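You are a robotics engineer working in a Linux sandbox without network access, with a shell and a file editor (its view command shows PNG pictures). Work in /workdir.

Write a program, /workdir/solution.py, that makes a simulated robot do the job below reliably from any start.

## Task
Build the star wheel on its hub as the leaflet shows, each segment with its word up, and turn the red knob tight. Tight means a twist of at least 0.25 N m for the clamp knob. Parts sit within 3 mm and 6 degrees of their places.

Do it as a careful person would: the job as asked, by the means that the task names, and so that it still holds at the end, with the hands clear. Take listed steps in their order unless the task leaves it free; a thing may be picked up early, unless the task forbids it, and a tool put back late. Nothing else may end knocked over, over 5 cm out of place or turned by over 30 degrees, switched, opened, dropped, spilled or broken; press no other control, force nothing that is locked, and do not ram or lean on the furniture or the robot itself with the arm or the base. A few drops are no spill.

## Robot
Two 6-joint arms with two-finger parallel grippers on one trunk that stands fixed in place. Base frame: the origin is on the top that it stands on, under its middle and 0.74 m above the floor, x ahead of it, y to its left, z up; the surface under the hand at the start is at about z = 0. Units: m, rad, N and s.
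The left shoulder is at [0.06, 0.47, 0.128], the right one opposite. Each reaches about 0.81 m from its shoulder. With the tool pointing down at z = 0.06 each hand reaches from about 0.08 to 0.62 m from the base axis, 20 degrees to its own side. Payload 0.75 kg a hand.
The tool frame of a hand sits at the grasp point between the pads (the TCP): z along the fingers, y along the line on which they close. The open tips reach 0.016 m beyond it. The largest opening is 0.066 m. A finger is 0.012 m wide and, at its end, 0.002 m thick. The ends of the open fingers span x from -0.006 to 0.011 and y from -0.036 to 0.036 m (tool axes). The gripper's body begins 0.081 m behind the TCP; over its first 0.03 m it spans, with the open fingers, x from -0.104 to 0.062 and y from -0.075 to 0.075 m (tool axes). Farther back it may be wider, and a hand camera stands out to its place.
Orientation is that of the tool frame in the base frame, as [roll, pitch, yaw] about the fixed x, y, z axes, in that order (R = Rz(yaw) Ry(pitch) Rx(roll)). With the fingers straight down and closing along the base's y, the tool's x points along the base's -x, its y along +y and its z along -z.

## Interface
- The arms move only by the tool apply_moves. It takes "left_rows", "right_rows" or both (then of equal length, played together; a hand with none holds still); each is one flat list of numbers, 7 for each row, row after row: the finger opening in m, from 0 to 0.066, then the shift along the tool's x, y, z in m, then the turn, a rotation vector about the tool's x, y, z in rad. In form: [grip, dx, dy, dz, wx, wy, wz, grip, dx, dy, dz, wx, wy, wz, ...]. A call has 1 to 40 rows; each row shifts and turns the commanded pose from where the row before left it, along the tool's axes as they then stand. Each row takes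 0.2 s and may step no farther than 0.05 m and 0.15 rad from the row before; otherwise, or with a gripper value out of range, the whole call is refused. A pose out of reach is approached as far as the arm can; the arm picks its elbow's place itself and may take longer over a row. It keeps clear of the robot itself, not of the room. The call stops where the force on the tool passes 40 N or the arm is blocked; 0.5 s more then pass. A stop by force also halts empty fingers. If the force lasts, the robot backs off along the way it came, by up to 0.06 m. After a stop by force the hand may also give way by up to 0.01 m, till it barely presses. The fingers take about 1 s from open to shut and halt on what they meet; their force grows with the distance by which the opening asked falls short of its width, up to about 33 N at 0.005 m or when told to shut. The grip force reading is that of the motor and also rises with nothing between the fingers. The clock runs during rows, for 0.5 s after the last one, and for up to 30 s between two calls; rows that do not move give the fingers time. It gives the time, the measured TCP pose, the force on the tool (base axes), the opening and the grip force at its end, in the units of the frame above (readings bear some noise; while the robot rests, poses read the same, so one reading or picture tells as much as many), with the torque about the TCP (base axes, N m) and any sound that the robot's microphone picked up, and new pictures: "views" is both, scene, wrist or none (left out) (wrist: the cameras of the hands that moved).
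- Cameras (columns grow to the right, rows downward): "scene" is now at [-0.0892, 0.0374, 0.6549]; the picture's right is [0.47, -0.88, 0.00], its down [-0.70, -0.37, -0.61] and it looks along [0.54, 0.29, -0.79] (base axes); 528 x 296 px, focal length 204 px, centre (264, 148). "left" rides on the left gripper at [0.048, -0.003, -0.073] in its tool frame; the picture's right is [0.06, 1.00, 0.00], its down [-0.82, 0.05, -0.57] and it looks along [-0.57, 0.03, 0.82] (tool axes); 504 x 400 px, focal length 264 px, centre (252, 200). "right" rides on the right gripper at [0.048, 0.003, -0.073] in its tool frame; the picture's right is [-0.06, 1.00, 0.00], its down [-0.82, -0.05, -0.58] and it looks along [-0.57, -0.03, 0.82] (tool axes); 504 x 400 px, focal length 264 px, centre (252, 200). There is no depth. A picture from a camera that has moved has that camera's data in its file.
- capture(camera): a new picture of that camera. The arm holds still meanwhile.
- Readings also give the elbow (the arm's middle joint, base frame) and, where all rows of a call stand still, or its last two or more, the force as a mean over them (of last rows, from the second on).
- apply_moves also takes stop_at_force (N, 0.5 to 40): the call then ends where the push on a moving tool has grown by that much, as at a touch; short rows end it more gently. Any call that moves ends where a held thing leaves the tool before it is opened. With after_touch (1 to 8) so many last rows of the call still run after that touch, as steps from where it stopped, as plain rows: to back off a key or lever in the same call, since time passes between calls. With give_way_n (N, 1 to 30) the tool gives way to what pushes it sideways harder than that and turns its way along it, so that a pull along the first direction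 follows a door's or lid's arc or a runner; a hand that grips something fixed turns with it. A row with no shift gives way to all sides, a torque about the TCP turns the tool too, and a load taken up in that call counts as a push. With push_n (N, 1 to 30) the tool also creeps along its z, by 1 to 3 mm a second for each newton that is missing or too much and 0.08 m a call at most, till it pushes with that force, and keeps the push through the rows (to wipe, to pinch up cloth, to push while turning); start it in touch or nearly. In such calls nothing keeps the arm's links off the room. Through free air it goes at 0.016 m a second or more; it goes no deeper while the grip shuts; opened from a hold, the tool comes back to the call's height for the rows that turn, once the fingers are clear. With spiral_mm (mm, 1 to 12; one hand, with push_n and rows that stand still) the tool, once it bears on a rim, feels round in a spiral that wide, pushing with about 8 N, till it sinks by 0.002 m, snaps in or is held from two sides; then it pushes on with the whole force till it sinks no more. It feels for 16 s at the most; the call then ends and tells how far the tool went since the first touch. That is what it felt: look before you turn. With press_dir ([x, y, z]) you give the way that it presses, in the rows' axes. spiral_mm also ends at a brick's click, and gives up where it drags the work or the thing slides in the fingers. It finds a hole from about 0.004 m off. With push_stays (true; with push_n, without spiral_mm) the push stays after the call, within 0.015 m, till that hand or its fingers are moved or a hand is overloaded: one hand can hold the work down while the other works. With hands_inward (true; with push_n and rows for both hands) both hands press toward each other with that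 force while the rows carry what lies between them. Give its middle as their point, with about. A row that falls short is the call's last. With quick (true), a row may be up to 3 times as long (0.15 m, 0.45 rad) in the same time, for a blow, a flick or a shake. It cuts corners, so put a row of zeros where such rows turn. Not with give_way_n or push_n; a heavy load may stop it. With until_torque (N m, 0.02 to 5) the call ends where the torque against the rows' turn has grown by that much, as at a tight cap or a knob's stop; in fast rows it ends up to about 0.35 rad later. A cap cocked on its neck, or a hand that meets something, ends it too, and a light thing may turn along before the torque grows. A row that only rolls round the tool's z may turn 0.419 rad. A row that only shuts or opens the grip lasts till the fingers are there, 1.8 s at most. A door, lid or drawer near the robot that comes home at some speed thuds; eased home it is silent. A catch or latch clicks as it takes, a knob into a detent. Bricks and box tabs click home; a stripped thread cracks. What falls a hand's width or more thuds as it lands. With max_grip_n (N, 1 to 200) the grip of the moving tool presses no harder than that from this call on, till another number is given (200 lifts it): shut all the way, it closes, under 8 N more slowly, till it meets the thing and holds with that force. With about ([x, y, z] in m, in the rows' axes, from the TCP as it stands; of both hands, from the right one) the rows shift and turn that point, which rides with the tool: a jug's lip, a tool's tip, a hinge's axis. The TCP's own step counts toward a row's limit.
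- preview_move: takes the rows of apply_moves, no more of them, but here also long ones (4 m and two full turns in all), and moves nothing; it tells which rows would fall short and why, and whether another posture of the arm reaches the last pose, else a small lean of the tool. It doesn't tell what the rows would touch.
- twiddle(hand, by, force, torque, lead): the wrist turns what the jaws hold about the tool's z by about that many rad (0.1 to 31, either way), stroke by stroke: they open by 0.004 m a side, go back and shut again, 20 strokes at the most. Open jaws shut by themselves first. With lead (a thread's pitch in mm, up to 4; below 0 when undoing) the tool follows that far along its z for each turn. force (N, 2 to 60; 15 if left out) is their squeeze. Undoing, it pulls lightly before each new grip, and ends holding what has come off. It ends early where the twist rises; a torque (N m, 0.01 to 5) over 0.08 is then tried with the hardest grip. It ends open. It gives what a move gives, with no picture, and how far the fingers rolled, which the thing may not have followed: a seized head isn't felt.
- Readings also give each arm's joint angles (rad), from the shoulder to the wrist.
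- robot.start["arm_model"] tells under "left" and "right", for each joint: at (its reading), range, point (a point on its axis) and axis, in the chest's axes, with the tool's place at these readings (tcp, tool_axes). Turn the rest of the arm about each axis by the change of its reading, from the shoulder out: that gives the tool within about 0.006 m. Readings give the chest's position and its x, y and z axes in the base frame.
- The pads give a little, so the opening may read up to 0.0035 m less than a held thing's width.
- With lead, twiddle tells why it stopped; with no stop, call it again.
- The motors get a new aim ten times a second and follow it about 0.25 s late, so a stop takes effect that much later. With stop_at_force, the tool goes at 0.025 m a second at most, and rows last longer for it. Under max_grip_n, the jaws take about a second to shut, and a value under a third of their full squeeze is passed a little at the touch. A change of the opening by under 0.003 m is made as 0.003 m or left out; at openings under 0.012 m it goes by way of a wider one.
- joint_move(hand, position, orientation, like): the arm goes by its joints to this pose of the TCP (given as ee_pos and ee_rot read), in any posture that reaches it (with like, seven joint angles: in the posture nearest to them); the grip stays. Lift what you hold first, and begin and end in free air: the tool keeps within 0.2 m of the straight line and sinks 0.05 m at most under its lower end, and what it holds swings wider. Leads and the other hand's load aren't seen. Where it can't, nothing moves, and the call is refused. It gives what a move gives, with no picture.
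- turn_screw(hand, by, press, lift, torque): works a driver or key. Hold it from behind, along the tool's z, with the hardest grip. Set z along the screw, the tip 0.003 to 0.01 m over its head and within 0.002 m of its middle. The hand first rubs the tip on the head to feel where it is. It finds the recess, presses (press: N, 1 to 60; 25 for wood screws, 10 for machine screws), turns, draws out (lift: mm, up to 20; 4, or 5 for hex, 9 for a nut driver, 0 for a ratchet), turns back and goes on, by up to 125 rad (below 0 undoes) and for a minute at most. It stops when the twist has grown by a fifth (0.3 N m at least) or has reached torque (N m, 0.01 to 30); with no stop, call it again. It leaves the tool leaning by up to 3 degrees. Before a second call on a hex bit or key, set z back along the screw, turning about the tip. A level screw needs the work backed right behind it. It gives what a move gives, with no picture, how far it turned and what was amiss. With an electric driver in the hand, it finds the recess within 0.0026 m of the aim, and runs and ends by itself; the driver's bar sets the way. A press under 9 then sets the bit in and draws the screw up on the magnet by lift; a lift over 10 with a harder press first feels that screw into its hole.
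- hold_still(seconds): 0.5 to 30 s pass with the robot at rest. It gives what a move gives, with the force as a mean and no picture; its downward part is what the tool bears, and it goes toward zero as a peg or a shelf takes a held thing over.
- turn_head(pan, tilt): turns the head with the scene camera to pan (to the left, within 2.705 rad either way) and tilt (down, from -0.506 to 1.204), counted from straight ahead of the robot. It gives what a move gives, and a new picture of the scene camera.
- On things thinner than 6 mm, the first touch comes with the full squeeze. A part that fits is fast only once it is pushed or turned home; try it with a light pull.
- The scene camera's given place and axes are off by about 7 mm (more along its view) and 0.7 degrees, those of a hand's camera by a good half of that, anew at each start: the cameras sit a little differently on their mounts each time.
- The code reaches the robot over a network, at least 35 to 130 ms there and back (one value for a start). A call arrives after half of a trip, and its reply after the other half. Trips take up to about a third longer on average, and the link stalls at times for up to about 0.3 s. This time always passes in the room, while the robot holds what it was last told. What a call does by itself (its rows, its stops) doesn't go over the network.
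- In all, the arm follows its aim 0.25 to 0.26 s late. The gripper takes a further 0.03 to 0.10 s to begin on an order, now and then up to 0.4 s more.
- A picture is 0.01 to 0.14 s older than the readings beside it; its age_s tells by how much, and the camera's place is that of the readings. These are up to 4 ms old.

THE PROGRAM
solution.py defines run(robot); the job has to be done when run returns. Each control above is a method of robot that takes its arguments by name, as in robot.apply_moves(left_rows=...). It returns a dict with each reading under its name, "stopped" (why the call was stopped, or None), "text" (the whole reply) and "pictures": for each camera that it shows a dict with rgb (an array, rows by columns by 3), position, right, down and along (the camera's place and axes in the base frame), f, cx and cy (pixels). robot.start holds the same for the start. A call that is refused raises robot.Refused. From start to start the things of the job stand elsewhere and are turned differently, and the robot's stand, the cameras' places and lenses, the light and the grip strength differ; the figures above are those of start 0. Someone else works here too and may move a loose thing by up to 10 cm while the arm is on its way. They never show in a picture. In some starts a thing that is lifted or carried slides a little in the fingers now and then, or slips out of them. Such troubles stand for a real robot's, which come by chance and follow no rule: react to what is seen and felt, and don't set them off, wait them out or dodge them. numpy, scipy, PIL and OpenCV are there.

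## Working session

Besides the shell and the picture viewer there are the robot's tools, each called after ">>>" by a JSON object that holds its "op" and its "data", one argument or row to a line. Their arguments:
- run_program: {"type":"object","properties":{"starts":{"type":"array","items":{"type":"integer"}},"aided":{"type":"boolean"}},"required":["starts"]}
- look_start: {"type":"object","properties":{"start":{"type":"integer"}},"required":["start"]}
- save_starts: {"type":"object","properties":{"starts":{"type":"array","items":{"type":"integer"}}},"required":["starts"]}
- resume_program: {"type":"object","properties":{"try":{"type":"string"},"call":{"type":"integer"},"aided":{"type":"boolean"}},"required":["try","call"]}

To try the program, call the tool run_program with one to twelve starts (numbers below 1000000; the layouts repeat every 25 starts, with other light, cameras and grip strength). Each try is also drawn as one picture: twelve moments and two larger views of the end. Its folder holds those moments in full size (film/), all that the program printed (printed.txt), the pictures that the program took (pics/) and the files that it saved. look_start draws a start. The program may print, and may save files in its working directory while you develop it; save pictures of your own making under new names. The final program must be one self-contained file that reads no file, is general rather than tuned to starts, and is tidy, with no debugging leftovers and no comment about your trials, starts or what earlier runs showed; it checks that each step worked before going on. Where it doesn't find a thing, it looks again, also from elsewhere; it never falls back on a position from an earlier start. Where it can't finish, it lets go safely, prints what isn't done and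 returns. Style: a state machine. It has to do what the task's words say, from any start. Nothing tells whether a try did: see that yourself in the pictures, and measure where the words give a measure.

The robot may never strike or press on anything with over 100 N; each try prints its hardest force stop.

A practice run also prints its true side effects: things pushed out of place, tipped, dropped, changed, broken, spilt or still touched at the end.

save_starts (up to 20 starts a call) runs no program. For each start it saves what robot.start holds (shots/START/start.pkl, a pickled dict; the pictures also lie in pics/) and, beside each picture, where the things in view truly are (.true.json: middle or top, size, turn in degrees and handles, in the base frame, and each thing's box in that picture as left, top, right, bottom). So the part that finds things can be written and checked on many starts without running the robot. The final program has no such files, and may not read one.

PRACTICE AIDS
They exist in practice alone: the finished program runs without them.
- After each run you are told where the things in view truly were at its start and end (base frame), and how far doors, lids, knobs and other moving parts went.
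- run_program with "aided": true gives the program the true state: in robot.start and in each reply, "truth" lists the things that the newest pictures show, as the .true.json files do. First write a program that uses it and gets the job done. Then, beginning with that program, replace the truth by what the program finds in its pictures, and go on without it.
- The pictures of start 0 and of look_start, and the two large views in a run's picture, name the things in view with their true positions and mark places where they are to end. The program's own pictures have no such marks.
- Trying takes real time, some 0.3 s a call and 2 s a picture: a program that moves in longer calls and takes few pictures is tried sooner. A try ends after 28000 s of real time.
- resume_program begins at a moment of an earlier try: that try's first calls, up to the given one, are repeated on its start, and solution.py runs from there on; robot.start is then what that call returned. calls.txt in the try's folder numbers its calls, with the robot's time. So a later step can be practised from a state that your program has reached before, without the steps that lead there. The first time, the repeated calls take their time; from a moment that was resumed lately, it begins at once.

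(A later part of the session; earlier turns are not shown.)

>>> {"op": "run_program", "data": {
  "starts": [10000,10001,10002,10003,10004,10005,10006,10007,10008,10009,10010,10011]
}}

```text
start 10000: the program ran to its end; ended at 791 s after 607 calls; force stops 0; side effects: none; picture: runs/046_start10000/film.png
truly, at the start (base frame, m): star wheel hub middle [0.367, 0.235, 0.046], turned -53.0 degrees; green star segment middle [0.2, 0.386, 0.007], turned -172.0 degrees; spacer block middle [0.27, 0.095, 0.014], turned 113.0 degrees; white star segment middle [0.241, -0.02, 0.006], turned 11.0 degrees; green star segment middle [0.329, 0.411, 0.007], turned -95.0 degrees; spacer block middle [0.491, 0.273, 0.014], turned 17.0 degrees; white star segment middle [0.379, -0.009, 0.006], turned 100.0 degrees; green star segment middle [0.449, 0.434, 0.007], turned 112.0 degrees; spacer block middle [0.234, 0.19, 0.014], turned -166.0 degrees; white star segment middle [0.503, 0.03, 0.006], turned -89.0 degrees; clamp knob middle [0.498, 0.147, 0.018], turned 88.0 degrees; solenoid coil middle [0.396, -0.268, 0.015], turned -90.0 degrees; valve island leaflet middle [0.666, -0.452, 0.133], turned -90.0 degrees; blue valve middle [0.292, -0.268, 0.013], turned -90.0 degrees; fittings block middle [0.432, -0.698, 0.01], turned -90.0 degrees; pressure gauge middle [0.46, -0.733, 0.039], turned -90.0 degrees
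truly, at the end (base frame, m): star wheel hub middle [0.368, 0.235, 0.046], turned -47.0 degrees; white star segment middle [0.407, 0.223, 0.07], turned 74.0 degrees; green star segment middle [0.337, 0.208, 0.029], turned -47.0 degrees; white star segment middle [0.359, 0.275, 0.07], turned -167.0 degrees; green star segment middle [0.359, 0.276, 0.029], turned -167.0 degrees; white star segment middle [0.337, 0.208, 0.07], turned -48.0 degrees; clamp knob middle [0.368, 0.235, 0.094], turned 85.0 degrees; solenoid coil middle [0.396, -0.268, 0.015], turned -90.0 degrees; valve island leaflet middle [0.666, -0.452, 0.133], turned -90.0 degrees; blue valve middle [0.292, -0.268, 0.013], turned -90.0 degrees; fittings block middle [0.432, -0.698, 0.01], turned -90.0 degrees; pressure gauge middle [0.46, -0.733, 0.039], turned -90.0 degrees; solenoid coil middle [0.396, -0.208, 0.015], turned -90.0 degrees; red valve middle [0.292, -0.208, 0.013], turned -90.0 degrees; solenoid coil middle [0.396, -0.148, 0.015], turned -90.0 degrees; green valve middle [0.292, -0.148, 0.013], turned -90.0 degrees
The green segment is no longer where it was.
GRASP: lifting ended early: stopped in row 5 (left hand): the held thing left the tool; the commanded pose is now the measured one
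The star wheel is built and its knob is tight (0.41 N m).

start 10001: the program ran to its end; ended at 841 s after 626 calls; force stops 0; side effects: none; picture: runs/046_start10001/film.png
truly, at the start (base frame, m): star wheel hub middle [0.473, 0.271, 0.046], turned 118.0 degrees; green star segment middle [0.202, 0.491, 0.007], turned -106.0 degrees; spacer block middle [0.167, 0.222, 0.014], turned -118.0 degrees; white star segment middle [0.203, 0.099, 0.006], turned -170.0 degrees; green star segment middle [0.3, 0.293, 0.007], turned -95.0 degrees; spacer block middle [0.419, 0.386, 0.014], turned -31.0 degrees; white star segment middle [0.362, 0.001, 0.006], turned -77.0 degrees; green star segment middle [0.405, 0.49, 0.007], turned -20.0 degrees; spacer block middle [0.176, 0.329, 0.014], turned -166.0 degrees; white star segment middle [0.491, -0.017, 0.006], turned 82.0 degrees; clamp knob middle [0.391, 0.147, 0.018], turned 101.0 degrees; solenoid coil middle [0.396, -0.268, 0.015], turned -90.0 degrees; valve island leaflet middle [0.666, -0.452, 0.133], turned -90.0 degrees; blue valve middle [0.292, -0.268, 0.013], turned -90.0 degrees; fittings block middle [0.432, -0.698, 0.01], turned -90.0 degrees; solenoid coil middle [0.396, -0.208, 0.015], turned -90.0 degrees
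truly, at the end (base frame, m): star wheel hub middle [0.474, 0.27, 0.046], turned 119.0 degrees; white star segment middle [0.44, 0.291, 0.07], turned -121.0 degrees; green star segment middle [0.439, 0.291, 0.029], turned -122.0 degrees; white star segment middle [0.473, 0.229, 0.07], turned -2.0 degrees; green star segment middle [0.473, 0.228, 0.029], turned -2.0 degrees; white star segment middle [0.51, 0.29, 0.07], turned 119.0 degrees; clamp knob middle [0.474, 0.27, 0.094], turned 132.0 degrees; solenoid coil middle [0.396, -0.268, 0.015], turned -90.0 degrees; valve island leaflet middle [0.666, -0.452, 0.133], turned -90.0 degrees; blue valve middle [0.292, -0.268, 0.013], turned -90.0 degrees; fittings block middle [0.432, -0.698, 0.01], turned -90.0 degrees; solenoid coil middle [0.396, -0.208, 0.015], turned -90.0 degrees; red valve middle [0.292, -0.208, 0.013], turned -90.0 degrees; solenoid coil middle [0.396, -0.148, 0.015], turned -90.0 degrees; green valve middle [0.292, -0.148, 0.013], turned -90.0 degrees
The star wheel is built and its knob is tight (0.44 N m).

start 10002: the program ran to its end; ended at 937 s after 701 calls; force stops 0; side effects: none; picture: runs/046_start10002/film.png
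truly, at the start (base frame, m): star wheel hub middle [0.306, 0.22, 0.046], turned -110.0 degrees; green star segment middle [0.287, 0.525, 0.007], turned -7.0 degrees; spacer block middle [0.204, 0.212, 0.014], turned -85.0 degrees; white star segment middle [0.138, -0.02, 0.006], turned 84.0 degrees; green star segment middle [0.043, 0.18, 0.007], turned -69.0 degrees; spacer block middle [0.175, 0.109, 0.014], turned -70.0 degrees; white star segment middle [0.272, -0.003, 0.006], turned -67.0 degrees; green star segment middle [0.321, 0.403, 0.007], turned -157.0 degrees; spacer block middle [0.434, 0.204, 0.014], turned -94.0 degrees; white star segment middle [0.395, 0.015, 0.006], turned -96.0 degrees; clamp knob middle [0.194, 0.389, 0.018], turned 112.0 degrees; valve island leaflet middle [0.566, -0.452, 0.133], turned -90.0 degrees; solenoid coil middle [0.296, -0.268, 0.015], turned -90.0 degrees; star wheel leaflet middle [0.577, 0.293, 0.133], turned -90.0 degrees; fittings block middle [0.332, -0.698, 0.01], turned -90.0 degrees; solenoid coil middle [0.296, -0.208, 0.015], turned -90.0 degrees
truly, at the end (base frame, m): star wheel hub middle [0.306, 0.221, 0.046], turned -105.0 degrees; green star segment middle [0.266, 0.232, 0.029], turned -106.0 degrees; white star segment middle [0.335, 0.249, 0.07], turned 135.0 degrees; green star segment middle [0.316, 0.181, 0.029], turned 15.0 degrees; white star segment middle [0.316, 0.181, 0.07], turned 15.0 degrees; white star segment middle [0.267, 0.232, 0.07], turned -105.0 degrees; clamp knob middle [0.306, 0.221, 0.094], turned 86.0 degrees; valve island leaflet middle [0.566, -0.452, 0.133], turned -90.0 degrees; solenoid coil middle [0.296, -0.268, 0.015], turned -90.0 degrees; fittings block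 middle [0.332, -0.698, 0.01], turned -90.0 degrees; solenoid coil middle [0.296, -0.208, 0.015], turned -90.0 degrees; blue valve middle [0.192, -0.268, 0.013], turned -90.0 degrees; red valve middle [0.192, -0.208, 0.013], turned -90.0 degrees; solenoid coil middle [0.296, -0.148, 0.015], turned -90.0 degrees; green valve middle [0.192, -0.148, 0.013], turned -90.0 degrees
INSERT: a move ended early: stopped in row 5 (left hand): the held thing left the tool; the commanded pose is now the measured one
INSERT: a move ended early: stopped in row 7 (left hand): the held thing left the tool; the commanded pose is now the measured one
The green segment is no longer where it was.
INSERT: a move ended early: stopped in row 1 (left hand): the held thing left the tool; the commanded pose is now the measured one
GRASP: lifting ended early: stopped in row 5 (left hand): the held thing left the tool; the commanded pose is now the measured one
The star wheel is built and its knob is tight (0.43 N m).

start 10003: the program ran to its end; ended at 767 s after 602 calls; force stops 0; side effects: none; picture: runs/046_start10003/film.png
truly, at the start (base frame, m): star wheel hub middle [0.349, 0.173, 0.046], turned 113.0 degrees; green star segment middle [0.265, 0.49, 0.007], turned 79.0 degrees; spacer block middle [0.186, 0.198, 0.014], turned -28.0 degrees; white star segment middle [0.195, 0.087, 0.006], turned 170.0 degrees; green star segment middle [0.384, 0.427, 0.007], turned 88.0 degrees; spacer block middle [0.277, 0.296, 0.014], turned 12.0 degrees; white star segment middle [0.354, -0.001, 0.006], turned -86.0 degrees; green star segment middle [0.505, 0.432, 0.007], turned 109.0 degrees; spacer block middle [0.427, 0.306, 0.014], turned 163.0 degrees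; white star segment middle [0.484, -0.029, 0.006], turned -99.0 degrees; clamp knob middle [0.525, 0.227, 0.018], turned 93.0 degrees; solenoid coil middle [0.396, -0.268, 0.015], turned -90.0 degrees; valve island leaflet middle [0.666, -0.452, 0.133], turned -90.0 degrees; blue valve middle [0.292, -0.268, 0.013], turned -90.0 degrees; fittings block middle [0.432, -0.698, 0.01], turned -90.0 degrees; pressure gauge middle [0.46, -0.733, 0.039], turned -90.0 degrees
truly, at the end (base frame, m): star wheel hub middle [0.351, 0.173, 0.046], turned 118.0 degrees; green star segment middle [0.35, 0.132, 0.029], turned -2.0 degrees; white star segment middle [0.316, 0.194, 0.07], turned -122.0 degrees; green star segment middle [0.316, 0.194, 0.029], turned -122.0 degrees; white star segment middle [0.35, 0.132, 0.07], turned -1.0 degrees; white star segment middle [0.387, 0.192, 0.07], turned 119.0 degrees; clamp knob middle [0.351, 0.173, 0.094], turned 69.0 degrees; solenoid coil middle [0.396, -0.268, 0.015], turned -90.0 degrees; valve island leaflet middle [0.666, -0.452, 0.133], turned -90.0 degrees; blue valve middle [0.292, -0.268, 0.013], turned -90.0 degrees; fittings block middle [0.432, -0.698, 0.01], turned -90.0 degrees; pressure gauge middle [0.46, -0.733, 0.039], turned -90.0 degrees; solenoid coil middle [0.396, -0.208, 0.015], turned -90.0 degrees; red valve middle [0.292, -0.208, 0.013], turned -90.0 degrees; solenoid coil middle [0.396, -0.148, 0.015], turned -90.0 degrees; green valve middle [0.292, -0.148, 0.013], turned -90.0 degrees
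The star wheel is built and its knob is tight (0.45 N m).

start 10004: the program ran to its end; ended at 1010 s after 771 calls; force stops 0; side effects: none; picture: runs/046_start10004/film.png
truly, at the start (base frame, m): star wheel hub middle [0.139, 0.335, 0.046], turned -53.0 degrees; green star segment middle [0.308, 0.481, 0.007], turned -98.0 degrees; spacer block middle [0.318, 0.01, 0.014], turned 102.0 degrees; white star segment middle [0.214, -0.045, 0.006], turned -54.0 degrees; green star segment middle [0.468, 0.311, 0.007], turned -33.0 degrees; spacer block middle [0.319, 0.342, 0.014], turned 18.0 degrees; white star segment middle [0.363, 0.157, 0.006], turned -95.0 degrees; green star segment middle [0.519, 0.509, 0.007], turned 85.0 degrees; spacer block middle [0.343, 0.269, 0.014], turned 174.0 degrees; white star segment middle [0.46, -0.026, 0.006], turned -39.0 degrees; clamp knob middle [0.488, 0.183, 0.018], turned -148.0 degrees; solenoid coil middle [0.396, -0.268, 0.015], turned -90.0 degrees; valve island leaflet middle [0.666, -0.452, 0.133], turned -90.0 degrees; blue valve middle [0.292, -0.268, 0.013], turned -90.0 degrees; fittings block middle [0.432, -0.698, 0.01], turned -90.0 degrees; solenoid coil middle [0.396, -0.208, 0.015], turned -90.0 degrees
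truly, at the end (base frame, m): star wheel hub middle [0.233, 0.208, 0.046], turned -91.0 degrees; green star segment middle [0.253, 0.172, 0.029], turned 29.0 degrees; white star segment middle [0.253, 0.172, 0.07], turned 29.0 degrees; green star segment middle [0.192, 0.208, 0.029], turned -92.0 degrees; white star segment middle [0.192, 0.208, 0.07], turned -91.0 degrees; green star segment middle [0.255, 0.243, 0.029], turned 149.0 degrees; white star segment middle [0.254, 0.243, 0.07], turned 150.0 degrees; clamp knob middle [0.233, 0.208, 0.094], turned 159.0 degrees; solenoid coil middle [0.396, -0.268, 0.015], turned -90.0 degrees; valve island leaflet middle [0.666, -0.452, 0.133], turned -90.0 degrees; blue valve middle [0.292, -0.268, 0.013], turned -90.0 degrees; fittings block middle [0.432, -0.698, 0.01], turned -90.0 degrees; solenoid coil middle [0.396, -0.208, 0.015], turned -90.0 degrees; red valve middle [0.292, -0.208, 0.013], turned -90.0 degrees; solenoid coil middle [0.396, -0.148, 0.015], turned -90.0 degrees; green valve middle [0.292, -0.148, 0.013], turned -90.0 degrees
The green segment is no longer where it was.
INSERT: a move ended early: stopped in row 4 (left hand): the held thing left the tool; the commanded pose is now the measured one
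GRASP: lifting ended early: stopped in row 5 (left hand): the held thing left the tool; the commanded pose is now the measured one
The star wheel is built and its knob is tight (0.47 N m).

start 10005: the program ran to its end; ended at 771 s after 589 calls; force stops 0; side effects: none; picture: runs/046_start10005/film.png
truly, at the start (base frame, m): star wheel hub middle [0.305, 0.245, 0.046], turned -98.0 degrees; green star segment middle [0.227, 0.48, 0.007], turned -172.0 degrees; spacer block middle [0.187, 0.26, 0.014], turned 119.0 degrees; white star segment middle [0.263, 0.084, 0.006], turned 85.0 degrees; green star segment middle [0.384, 0.397, 0.007], turned -94.0 degrees; spacer block middle [0.276, 0.361, 0.014], turned -99.0 degrees; white star segment middle [0.358, -0.015, 0.006], turned -84.0 degrees; green star segment middle [0.488, 0.491, 0.007], turned 106.0 degrees; spacer block middle [0.466, 0.121, 0.014], turned -41.0 degrees; white star segment middle [0.475, 0.0, 0.006], turned -89.0 degrees; clamp knob middle [0.513, 0.25, 0.018], turned 100.0 degrees; green valve middle [0.292, -0.148, 0.013], turned -90.0 degrees; solenoid coil middle [0.396, -0.148, 0.015], turned -90.0 degrees; red valve middle [0.292, -0.208, 0.013], turned -90.0 degrees; solenoid coil middle [0.396, -0.208, 0.015], turned -90.0 degrees; blue valve middle [0.292, -0.268, 0.013], turned -90.0 degrees
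truly, at the end (base frame, m): star wheel hub middle [0.303, 0.244, 0.046], turned -95.0 degrees; green star segment middle [0.327, 0.278, 0.029], turned 145.0 degrees; white star segment middle [0.326, 0.278, 0.07], turned 145.0 degrees; green star segment middle [0.262, 0.247, 0.029], turned -94.0 degrees; white star segment middle [0.262, 0.248, 0.07], turned -94.0 degrees; green star segment middle [0.321, 0.208, 0.029], turned 26.0 degrees; white star segment middle [0.321, 0.207, 0.07], turned 25.0 degrees; clamp knob middle [0.303, 0.244, 0.094], turned 99.0 degrees; blue valve middle [0.292, -0.268, 0.013], turned -90.0 degrees; solenoid coil middle [0.396, -0.268, 0.015], turned -90.0 degrees; red valve middle [0.292, -0.208, 0.013], turned -90.0 degrees; fittings block middle [0.432, -0.698, 0.01], turned -90.0 degrees; solenoid coil middle [0.396, -0.208, 0.015], turned -90.0 degrees; valve island leaflet middle [0.666, -0.452, 0.133], turned -90.0 degrees; green valve middle [0.292, -0.148, 0.013], turned -90.0 degrees; solenoid coil middle [0.396, -0.148, 0.015], turned -90.0 degrees
The green segment is no longer where it was.
The star wheel is built and its knob is tight (0.43 N m).

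start 10006: the program ran to its end; ended at 938 s after 691 calls; force stops 0; side effects: none; picture: runs/046_start10006/film.png
truly, at the start (base frame, m): star wheel hub middle [0.351, 0.222, 0.046], turned -9.0 degrees; green star segment middle [0.253, 0.435, 0.007], turned 81.0 degrees; spacer block middle [0.227, 0.169, 0.014], turned 175.0 degrees; white star segment middle [0.27, 0.018, 0.006], turned -59.0 degrees; green star segment middle [0.368, 0.392, 0.007], turned -111.0 degrees; spacer block middle [0.186, 0.231, 0.014], turned -21.0 degrees; white star segment middle [0.384, 0.007, 0.006], turned -93.0 degrees; green star segment middle [0.488, 0.449, 0.007], turned -79.0 degrees; spacer block middle [0.483, 0.263, 0.014], turned -169.0 degrees; white star segment middle [0.488, -0.019, 0.006], turned -104.0 degrees; clamp knob middle [0.476, 0.153, 0.018], turned 157.0 degrees; solenoid coil middle [0.396, -0.268, 0.015], turned -90.0 degrees; valve island leaflet middle [0.666, -0.452, 0.133], turned -90.0 degrees; blue valve middle [0.292, -0.268, 0.013], turned -90.0 degrees; fittings block middle [0.432, -0.698, 0.01], turned -90.0 degrees; pressure gauge middle [0.46, -0.733, 0.039], turned -90.0 degrees
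truly, at the end (base frame, m): star wheel hub middle [0.347, 0.223, 0.046], turned -4.0 degrees; white star segment middle [0.345, 0.182, 0.07], turned -3.0 degrees; green star segment middle [0.313, 0.245, 0.029], turned -123.0 degrees; white star segment middle [0.313, 0.245, 0.07], turned -123.0 degrees; green star segment middle [0.345, 0.182, 0.029], turned -2.0 degrees; white star segment middle [0.384, 0.241, 0.07], turned 117.0 degrees; clamp knob middle [0.347, 0.223, 0.094], turned 128.0 degrees; solenoid coil middle [0.396, -0.268, 0.015], turned -90.0 degrees; valve island leaflet middle [0.666, -0.452, 0.133], turned -90.0 degrees; blue valve middle [0.292, -0.268, 0.013], turned -90.0 degrees; fittings block middle [0.432, -0.698, 0.01], turned -90.0 degrees; pressure gauge middle [0.46, -0.733, 0.039], turned -90.0 degrees; solenoid coil middle [0.396, -0.208, 0.015], turned -90.0 degrees; red valve middle [0.292, -0.208, 0.013], turned -90.0 degrees; solenoid coil middle [0.396, -0.148, 0.015], turned -90.0 degrees; green valve middle [0.292, -0.148, 0.013], turned -90.0 degrees
GRASP: lifting ended early: stopped in row 5 (left hand): the held thing left the tool; the commanded pose is now the measured one
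GRASP: lifting ended early: stopped in row 5 (left hand): the held thing left the tool; the commanded pose is now the measured one
INSERT: a move ended early: stopped in row 8 (left hand): the held thing left the tool; the commanded pose is now the measured one
GRASP: lifting ended early: stopped in row 5 (left hand): the held thing left the tool; the commanded pose is now the measured one
The star wheel is built and its knob is tight (0.41 N m).

start 10007: the program ran to its end; ended at 829 s after 654 calls; force stops 0; side effects: none; picture: runs/046_start10007/film.png
truly, at the start (base frame, m): star wheel hub middle [0.373, 0.199, 0.046], turned -82.0 degrees; green star segment middle [0.205, 0.388, 0.007], turned 164.0 degrees; spacer block middle [0.219, 0.208, 0.014], turned 139.0 degrees; white star segment middle [0.158, -0.005, 0.006], turned 155.0 degrees; green star segment middle [0.356, 0.359, 0.007], turned -107.0 degrees; spacer block middle [0.146, 0.121, 0.014], turned -95.0 degrees; white star segment middle [0.326, 0.036, 0.006], turned -86.0 degrees; green star segment middle [0.491, 0.497, 0.007], turned 103.0 degrees; spacer block middle [0.492, 0.159, 0.014], turned -140.0 degrees; white star segment middle [0.447, 0.038, 0.006], turned -113.0 degrees; clamp knob middle [0.486, 0.38, 0.018], turned 178.0 degrees; green valve middle [0.292, -0.148, 0.013], turned -90.0 degrees; solenoid coil middle [0.396, -0.148, 0.015], turned -90.0 degrees; red valve middle [0.292, -0.208, 0.013], turned -90.0 degrees; solenoid coil middle [0.396, -0.208, 0.015], turned -90.0 degrees; blue valve middle [0.292, -0.268, 0.013], turned -90.0 degrees
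truly, at the end (base frame, m): star wheel hub middle [0.396, 0.199, 0.046], turned -76.0 degrees; white star segment middle [0.407, 0.238, 0.07], turned 165.0 degrees; green star segment middle [0.356, 0.188, 0.029], turned -75.0 degrees; white star segment middle [0.357, 0.189, 0.07], turned -76.0 degrees; white star segment middle [0.425, 0.169, 0.07], turned 44.0 degrees; clamp knob middle [0.396, 0.199, 0.094], turned 117.0 degrees; blue valve middle [0.292, -0.268, 0.013], turned -90.0 degrees; solenoid coil middle [0.396, -0.268, 0.015], turned -90.0 degrees; red valve middle [0.292, -0.208, 0.013], turned -90.0 degrees; fittings block middle [0.432, -0.698, 0.01], turned -90.0 degrees; solenoid coil middle [0.396, -0.208, 0.015], turned -90.0 degrees; valve island leaflet middle [0.666, -0.452, 0.133], turned -90.0 degrees; green valve middle [0.292, -0.148, 0.013], turned -90.0 degrees; solenoid coil middle [0.396, -0.148, 0.015], turned -90.0 degrees
The hub is no longer where it was.
The star wheel is built and its knob is tight (0.45 N m).

start 10008: the program ran to its end; ended at 763 s after 573 calls; force stops 0; side effects: none; picture: runs/046_start10008/film.png
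truly, at the start (base frame, m): star wheel hub middle [0.377, 0.222, 0.046], turned -90.0 degrees; green star segment middle [0.241, 0.486, 0.007], turned -60.0 degrees; spacer block middle [0.263, 0.301, 0.014], turned -102.0 degrees; white star segment middle [0.192, 0.049, 0.006], turned 124.0 degrees; green star segment middle [0.173, 0.332, 0.007], turned -97.0 degrees; spacer block middle [0.243, 0.187, 0.014], turned -125.0 degrees; white star segment middle [0.33, 0.0, 0.006], turned -91.0 degrees; green star segment middle [0.405, 0.466, 0.007], turned 5.0 degrees; spacer block middle [0.427, 0.329, 0.014], turned 55.0 degrees; white star segment middle [0.463, -0.029, 0.006], turned -103.0 degrees; clamp knob middle [0.484, 0.204, 0.018], turned -71.0 degrees; solenoid coil middle [0.396, -0.268, 0.015], turned -90.0 degrees; valve island leaflet middle [0.666, -0.452, 0.133], turned -90.0 degrees; blue valve middle [0.292, -0.268, 0.013], turned -90.0 degrees; fittings block middle [0.432, -0.698, 0.01], turned -90.0 degrees; pressure gauge middle [0.46, -0.733, 0.039], turned -90.0 degrees
truly, at the end (base frame, m): star wheel hub middle [0.378, 0.222, 0.046], turned -88.0 degrees; white star segment middle [0.397, 0.258, 0.07], turned 152.0 degrees; white star segment middle [0.337, 0.22, 0.07], turned -88.0 degrees; green star segment middle [0.336, 0.221, 0.029], turned -88.0 degrees; white star segment middle [0.399, 0.187, 0.07], turned 32.0 degrees; clamp knob middle [0.378, 0.222, 0.094], turned -74.0 degrees; solenoid coil middle [0.396, -0.268, 0.015], turned -90.0 degrees; valve island leaflet middle [0.666, -0.452, 0.133], turned -90.0 degrees; blue valve middle [0.292, -0.268, 0.013], turned -90.0 degrees; fittings block middle [0.432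, -0.698, 0.01], turned -90.0 degrees; pressure gauge middle [0.46, -0.733, 0.039], turned -90.0 degrees; solenoid coil middle [0.396, -0.208, 0.015], turned -90.0 degrees; red valve middle [0.292, -0.208, 0.013], turned -90.0 degrees; solenoid coil middle [0.396, -0.148, 0.015], turned -90.0 degrees; green valve middle [0.292, -0.148, 0.013], turned -90.0 degrees
The star wheel is built and its knob is tight (0.41 N m).

start 10009: the program ran to its end; ended at 762 s after 611 calls; force stops 0; side effects: none; picture: runs/046_start10009/film.png
truly, at the start (base frame, m): star wheel hub middle [0.356, 0.163, 0.046], turned -81.0 degrees; green star segment middle [0.127, 0.251, 0.007], turned -110.0 degrees; spacer block middle [0.195, 0.068, 0.014], turned -153.0 degrees; white star segment middle [0.295, 0.018, 0.006], turned -93.0 degrees; green star segment middle [0.368, 0.398, 0.007], turned -99.0 degrees; spacer block middle [0.207, 0.438, 0.014], turned 121.0 degrees; white star segment middle [0.383, 0.022, 0.006], turned -93.0 degrees; green star segment middle [0.499, 0.468, 0.007], turned -74.0 degrees; spacer block middle [0.482, 0.299, 0.014], turned 23.0 degrees; white star segment middle [0.493, 0.038, 0.006], turned -61.0 degrees; clamp knob middle [0.496, 0.191, 0.018], turned -135.0 degrees; solenoid coil middle [0.396, -0.268, 0.015], turned -90.0 degrees; valve island leaflet middle [0.666, -0.452, 0.133], turned -90.0 degrees; fittings block middle [0.432, -0.698, 0.01], turned -90.0 degrees; blue valve middle [0.292, -0.268, 0.013], turned -90.0 degrees; pressure gauge middle [0.46, -0.733, 0.039], turned -90.0 degrees
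truly, at the end (base frame, m): star wheel hub middle [0.354, 0.164, 0.046], turned -79.0 degrees; white star segment middle [0.314, 0.156, 0.07], turned -79.0 degrees; green star segment middle [0.368, 0.203, 0.029], turned 161.0 degrees; white star segment middle [0.367, 0.203, 0.07], turned 160.0 degrees; green star segment middle [0.313, 0.156, 0.029], turned -79.0 degrees; white star segment middle [0.381, 0.132, 0.07], turned 42.0 degrees; clamp knob middle [0.354, 0.164, 0.094], turned 171.0 degrees; solenoid coil middle [0.396, -0.268, 0.015], turned -90.0 degrees; valve island leaflet middle [0.666, -0.452, 0.133], turned -90.0 degrees; fittings block middle [0.432, -0.698, 0.01], turned -90.0 degrees; blue valve middle [0.292, -0.268, 0.013], turned -90.0 degrees; pressure gauge middle [0.46, -0.733, 0.039], turned -90.0 degrees; solenoid coil middle [0.396, -0.208, 0.015], turned -90.0 degrees; red valve middle [0.292, -0.208, 0.013], turned -90.0 degrees; solenoid coil middle [0.396, -0.148, 0.015], turned -90.0 degrees; green valve middle [0.292, -0.148, 0.013], turned -90.0 degrees
The green segment is no longer where it was.
The star wheel is built and its knob is tight (0.44 N m).

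start 10010: the program ran to its end; ended at 854 s after 634 calls; force stops 0; side effects: none; picture: runs/046_start10010/film.png
truly, at the start (base frame, m): star wheel hub middle [0.337, 0.251, 0.046], turned -72.0 degrees; green star segment middle [0.22, 0.467, 0.007], turned -112.0 degrees; spacer block middle [0.145, 0.239, 0.014], turned -153.0 degrees; white star segment middle [0.155, 0.059, 0.006], turned -3.0 degrees; green star segment middle [0.418, 0.383, 0.007], turned 174.0 degrees; spacer block middle [0.172, 0.336, 0.014], turned 132.0 degrees; white star segment middle [0.308, 0.022, 0.006], turned -71.0 degrees; green star segment middle [0.499, 0.512, 0.007], turned 16.0 degrees; spacer block middle [0.489, 0.291, 0.014], turned -112.0 degrees; white star segment middle [0.454, -0.01, 0.006], turned -70.0 degrees; clamp knob middle [0.462, 0.195, 0.018], turned -78.0 degrees; solenoid coil middle [0.396, -0.268, 0.015], turned -90.0 degrees; valve island leaflet middle [0.666, -0.452, 0.133], turned -90.0 degrees; blue valve middle [0.292, -0.268, 0.013], turned -90.0 degrees; fittings block middle [0.432, -0.698, 0.01], turned -90.0 degrees; pressure gauge middle [0.46, -0.733, 0.039], turned -90.0 degrees
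truly, at the end (base frame, m): star wheel hub middle [0.339, 0.251, 0.046], turned -67.0 degrees; white star segment middle [0.301, 0.235, 0.07], turned -66.0 degrees; green star segment middle [0.344, 0.292, 0.029], turned 173.0 degrees; white star segment middle [0.344, 0.292, 0.07], turned 173.0 degrees; green star segment middle [0.301, 0.235, 0.029], turned -67.0 degrees; white star segment middle [0.371, 0.226, 0.07], turned 53.0 degrees; clamp knob middle [0.339, 0.251, 0.094], turned -57.0 degrees; solenoid coil middle [0.396, -0.268, 0.015], turned -90.0 degrees; valve island leaflet middle [0.666, -0.452, 0.133], turned -90.0 degrees; blue valve middle [0.292, -0.268, 0.013], turned -90.0 degrees; fittings block middle [0.432, -0.698, 0.01], turned -90.0 degrees; pressure gauge middle [0.46, -0.733, 0.039], turned -90.0 degrees; solenoid coil middle [0.396, -0.208, 0.015], turned -90.0 degrees; red valve middle [0.292, -0.208, 0.013], turned -90.0 degrees; solenoid coil middle [0.396, -0.148, 0.015], turned -90.0 degrees; green valve middle [0.292, -0.148, 0.013], turned -90.0 degrees
The star wheel is built and its knob is tight (0.45 N m).

start 10011: the program ran to its end; ended at 796 s after 605 calls; force stops 0; side effects: none; picture: runs/046_start10011/film.png
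truly, at the start (base frame, m): star wheel hub middle [0.354, 0.191, 0.046], turned -14.0 degrees; green star segment middle [0.223, 0.47, 0.007], turned 82.0 degrees; spacer block middle [0.174, 0.268, 0.014], turned -145.0 degrees; white star segment middle [0.24, -0.02, 0.006], turned -171.0 degrees; green star segment middle [0.371, 0.395, 0.007], turned -87.0 degrees; spacer block middle [0.169, 0.109, 0.014], turned -101.0 degrees; white star segment middle [0.368, 0.0, 0.006], turned -83.0 degrees; green star segment middle [0.475, 0.44, 0.007], turned -91.0 degrees; spacer block middle [0.479, 0.327, 0.014], turned 169.0 degrees; white star segment middle [0.466, -0.024, 0.006], turned -92.0 degrees; clamp knob middle [0.478, 0.234, 0.018], turned 71.0 degrees; solenoid coil middle [0.396, -0.268, 0.015], turned -90.0 degrees; valve island leaflet middle [0.666, -0.452, 0.133], turned -90.0 degrees; blue valve middle [0.292, -0.268, 0.013], turned -90.0 degrees; fittings block middle [0.432, -0.698, 0.01], turned -90.0 degrees; solenoid coil middle [0.396, -0.208, 0.015], turned -90.0 degrees
truly, at the end (base frame, m): star wheel hub middle [0.354, 0.19, 0.046], turned -8.0 degrees; white star segment middle [0.322, 0.216, 0.07], turned -129.0 degrees; green star segment middle [0.321, 0.216, 0.029], turned -128.0 degrees; white star segment middle [0.348, 0.15, 0.07], turned -8.0 degrees; green star segment middle [0.347, 0.15, 0.029], turned -9.0 degrees; white star segment middle [0.391, 0.206, 0.07], turned 112.0 degrees; clamp knob middle [0.354, 0.19, 0.094], turned 63.0 degrees; solenoid coil middle [0.396, -0.268, 0.015], turned -90.0 degrees; valve island leaflet middle [0.666, -0.452, 0.133], turned -90.0 degrees; blue valve middle [0.292,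 -0.268, 0.013], turned -90.0 degrees; fittings block middle [0.432, -0.698, 0.01], turned -90.0 degrees; solenoid coil middle [0.396, -0.208, 0.015], turned -90.0 degrees; red valve middle [0.292, -0.208, 0.013], turned -90.0 degrees; solenoid coil middle [0.396, -0.148, 0.015], turned -90.0 degrees; green valve middle [0.292, -0.148, 0.013], turned -90.0 degrees
The knob is no longer where it was.
The star wheel is built and its knob is tight (0.44 N m).
```

```bash
cd /workdir && cat tools/words.py tools/teeth.py && python tools/words.py 046
```

```text
import sys,glob,cv2,numpy as np,os,json
S=250;R=0.092
g=(np.arange(S)-S/2+.5)/S*2*R;X,Y=np.meshgrid(g,-g);rad=np.hypot(X,Y);ang=np.arctan2(Y,X)
def top(f,im,xy,z):
    c=json.load(open(f[:-3]+'json'));P=np.stack([X+xy[0],Y+xy[1],X*0+z],-1)-c['position']
    d=np.maximum(P@c['along'],1e-3);u=c['cx']+c['f']*(P@c['right'])/d;v=c['cy']+c['f']*(P@c['down'])/d
    return cv2.remap(im,u.astype(np.float32),v.astype(np.float32),cv2.INTER_CUBIC)
def green(o):
    h=cv2.cvtColor(cv2.GaussianBlur(o,(0,0),1.2),cv2.COLOR_BGR2HSV).astype(int)
    return (h[...,0]>55)&(h[...,0]<92)&(h[...,1]>105)&(h[...,2]>45)
def redxy(f,im):
    c=json.load(open(f[:-3]+'json'));h=cv2.cvtColor(im,cv2.COLOR_BGR2HSV).astype(int)
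    m=(((h[...,0]<8)|(h[...,0]>172))&(h[...,1]>130)&(h[...,2]>70)).astype(np.uint8)
    n,l,st,ce=cv2.connectedComponentsWithStats(m);u,v=ce[1+st[1:,4].argmax()]
    ray=np.array(c['along'])+np.array(c['right'])*(u-c['cx'])/c['f']+np.array(c['down'])*(v-c['cy'])/c['f']
    return (c['position']+ray*(0.107-c['position'][2])/ray[2])[:2]
cells=[]
for d in sorted(glob.glob(f'/workdir/runs/{sys.argv[1]}*')):
    fs=sorted(glob.glob(d+'/pics/*_left.png'),key=lambda f:int(os.path.basename(f).split('_')[0]))
    ims=[cv2.imread(f) for f in fs];xy=redxy(fs[-1],ims[-1])
    tops=[top(f,i,xy,0.036) for f,i in zip(fs,ims)];ring=(rad>0.048)&(rad<0.072)
    sec=[ring&(np.floor((ang+np.pi)/np.pi*3)%6==k) for k in range(6)]
    score=np.array([min(green(o)[s].mean() for s in sec)+green(o)[ring].mean() for o in tops])
    a=int(score.argmax())
    inner=(rad>0.022)&(rad<0.044);isec=[inner&(np.floor((ang+np.pi)/np.pi*1.5)%3==k) for k in range(3)]
    tops2=[top(f,i,xy,0.06) for f,i in zip(fs,ims)]
    dark=lambda o:(o.max(2)<120)&~green(o)&(o.max(2)>8)
    b=max((k for k in range(a,len(fs)) if green(tops[k])[ring].mean()>0.25),key=lambda k:min(dark(tops2[k])[s].mean() for s in isec))
    row=[tops[a].copy(),tops2[b],top(fs[-1],ims[-1],xy,0.076)]
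    cv2.putText(row[0],d[-4:],(2,16),0,0.55,(0,255,255),2);cells.append(np.hstack(row))
while len(cells)%2: cells.append(cells[0]*0)
cv2.imwrite('/workdir/view/a.png',np.vstack([np.hstack(cells[k:k+2]) for k in range(0,len(cells),2)]))
import sys,glob,cv2,numpy as np,os,json
S=120;R=0.026
g=(np.arange(S)-S/2+.5)/S*2*R;X,Y=np.meshgrid(g,-g)
def green(o):
    h=cv2.cvtColor(cv2.GaussianBlur(o,(0,0),1.2),cv2.COLOR_BGR2HSV).astype(int)
    return (h[...,0]>55)&(h[...,0]<92)&(h[...,1]>105)&(h[...,2]>45)
def top(f,im,xy,z):
    c=json.load(open(f[:-3]+'json'));P=np.stack([X+xy[0],Y+xy[1],X*0+z],-1)-c['position']
    d=np.maximum(P@c['along'],1e-3);u=c['cx']+c['f']*(P@c['right'])/d;v=c['cy']+c['f']*(P@c['down'])/d
    o=cv2.remap(im,u.astype(np.float32),v.astype(np.float32),cv2.INTER_CUBIC)
    p=P[S//2,S//2];steep=-p[2]/np.linalg.norm(p)
    return o,green(o)[np.hypot(X,Y)<0.016].mean()*(o.max(2)>0).mean()*steep
cells=[]
for a in sys.argv[2:]:
    s,x,y,yaw=a.split(',');d=f'/workdir/runs/{sys.argv[1]}_start{s}'
    fs=sorted(glob.glob(d+'/pics/*_left.png'),key=lambda f:int(os.path.basename(f).split('_')[0]))
    fs=fs[int(len(fs)*0.42):];ims=[cv2.imread(f) for f in fs];row=[]
    for k in range(3):
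        t=np.radians(float(yaw)-90+120*k);xy=(float(x)+0.06*np.cos(t),float(y)+0.06*np.sin(t))
        row+=[o.copy() for o,_ in sorted((top(f,i,xy,0.036) for f,i in zip(fs,ims)),key=lambda r:-r[1])[:2]]
    cv2.putText(row[0],s,(2,14),0,0.5,(0,255,255),2);cells.append(np.hstack(row))
cv2.imwrite('/workdir/view/a.png',np.vstack(cells))
```

View /workdir/view/a.png

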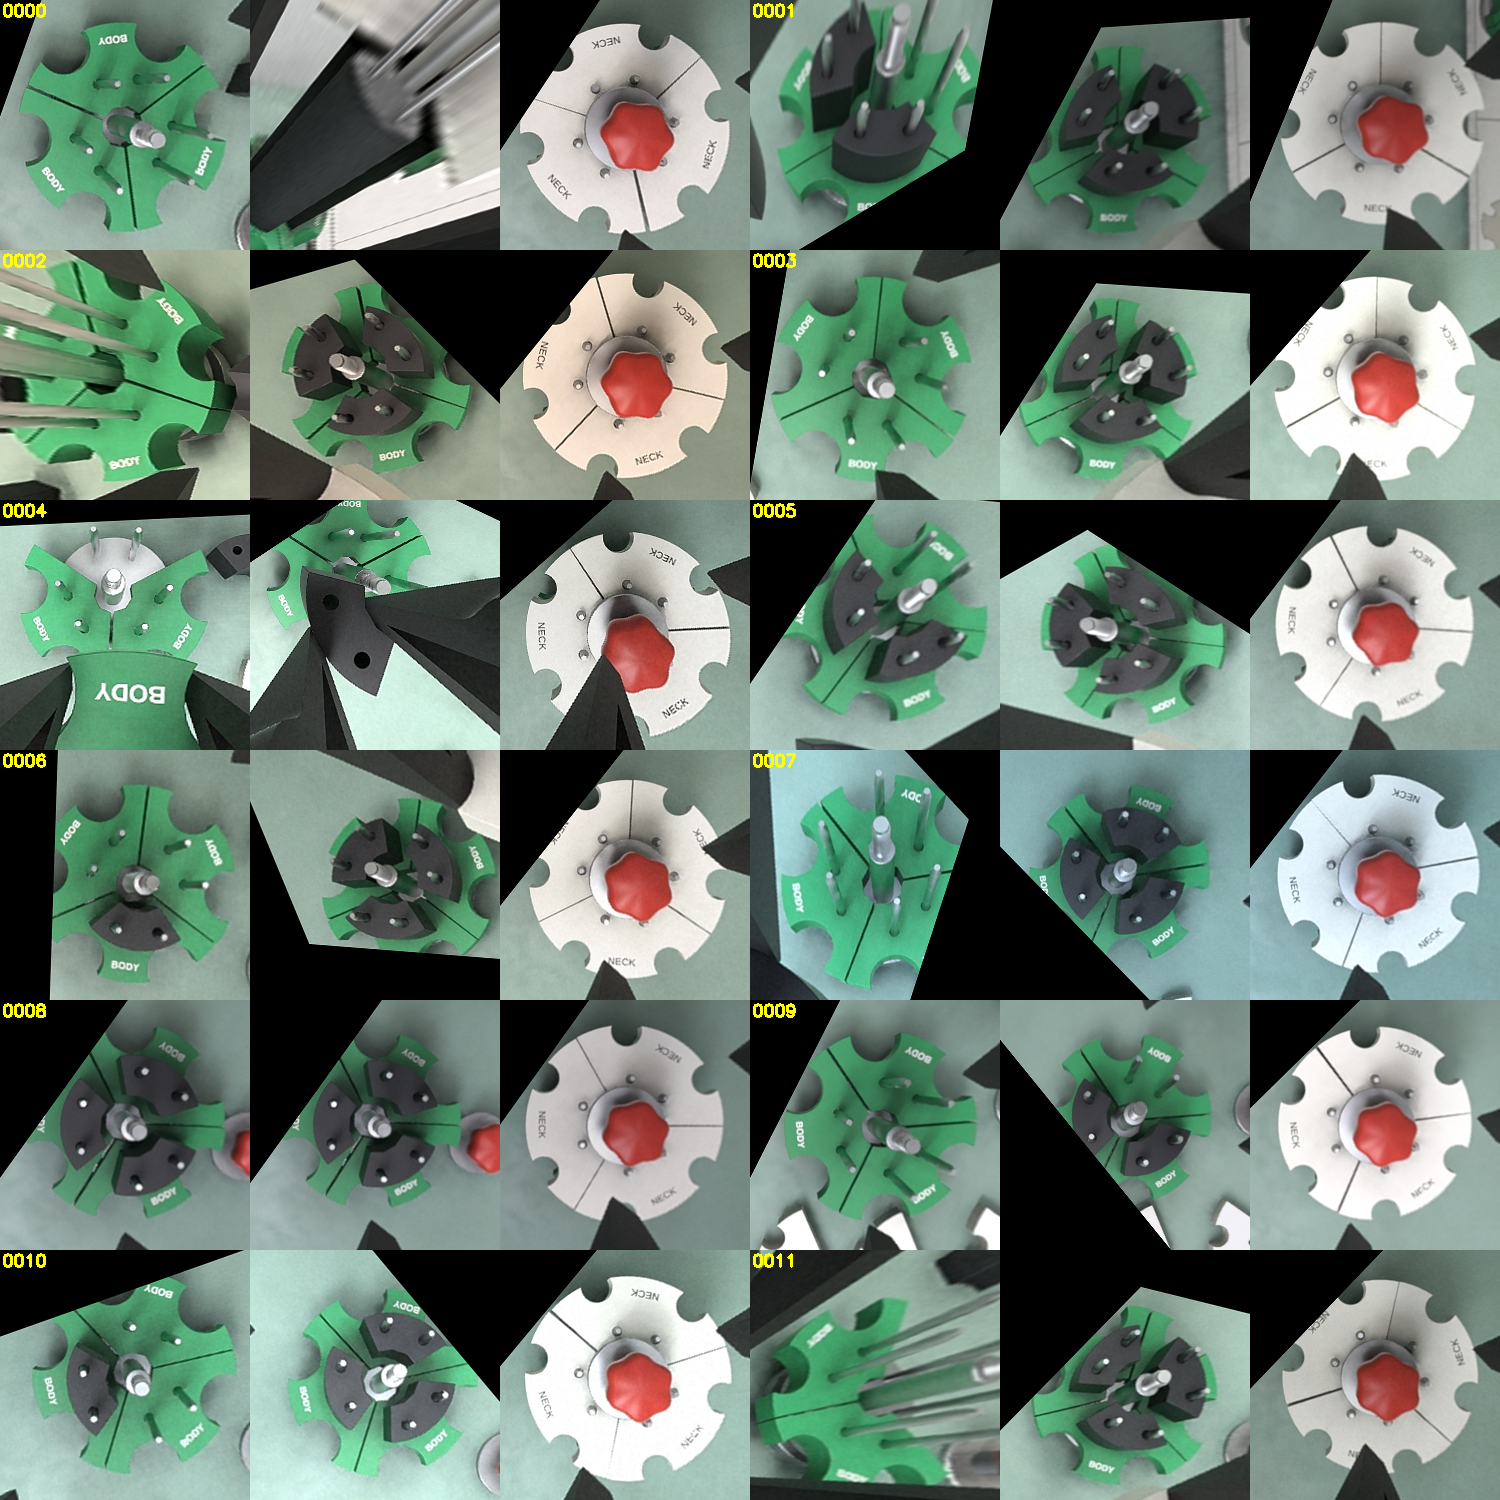

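```bash
cd /workdir && python tools/teeth.py 046 10002,0.306,0.221,-105 10011,0.354,0.19,-8 10001,0.474,0.27,119 10005,0.303,0.244,-95
```

```text
(no output)
```

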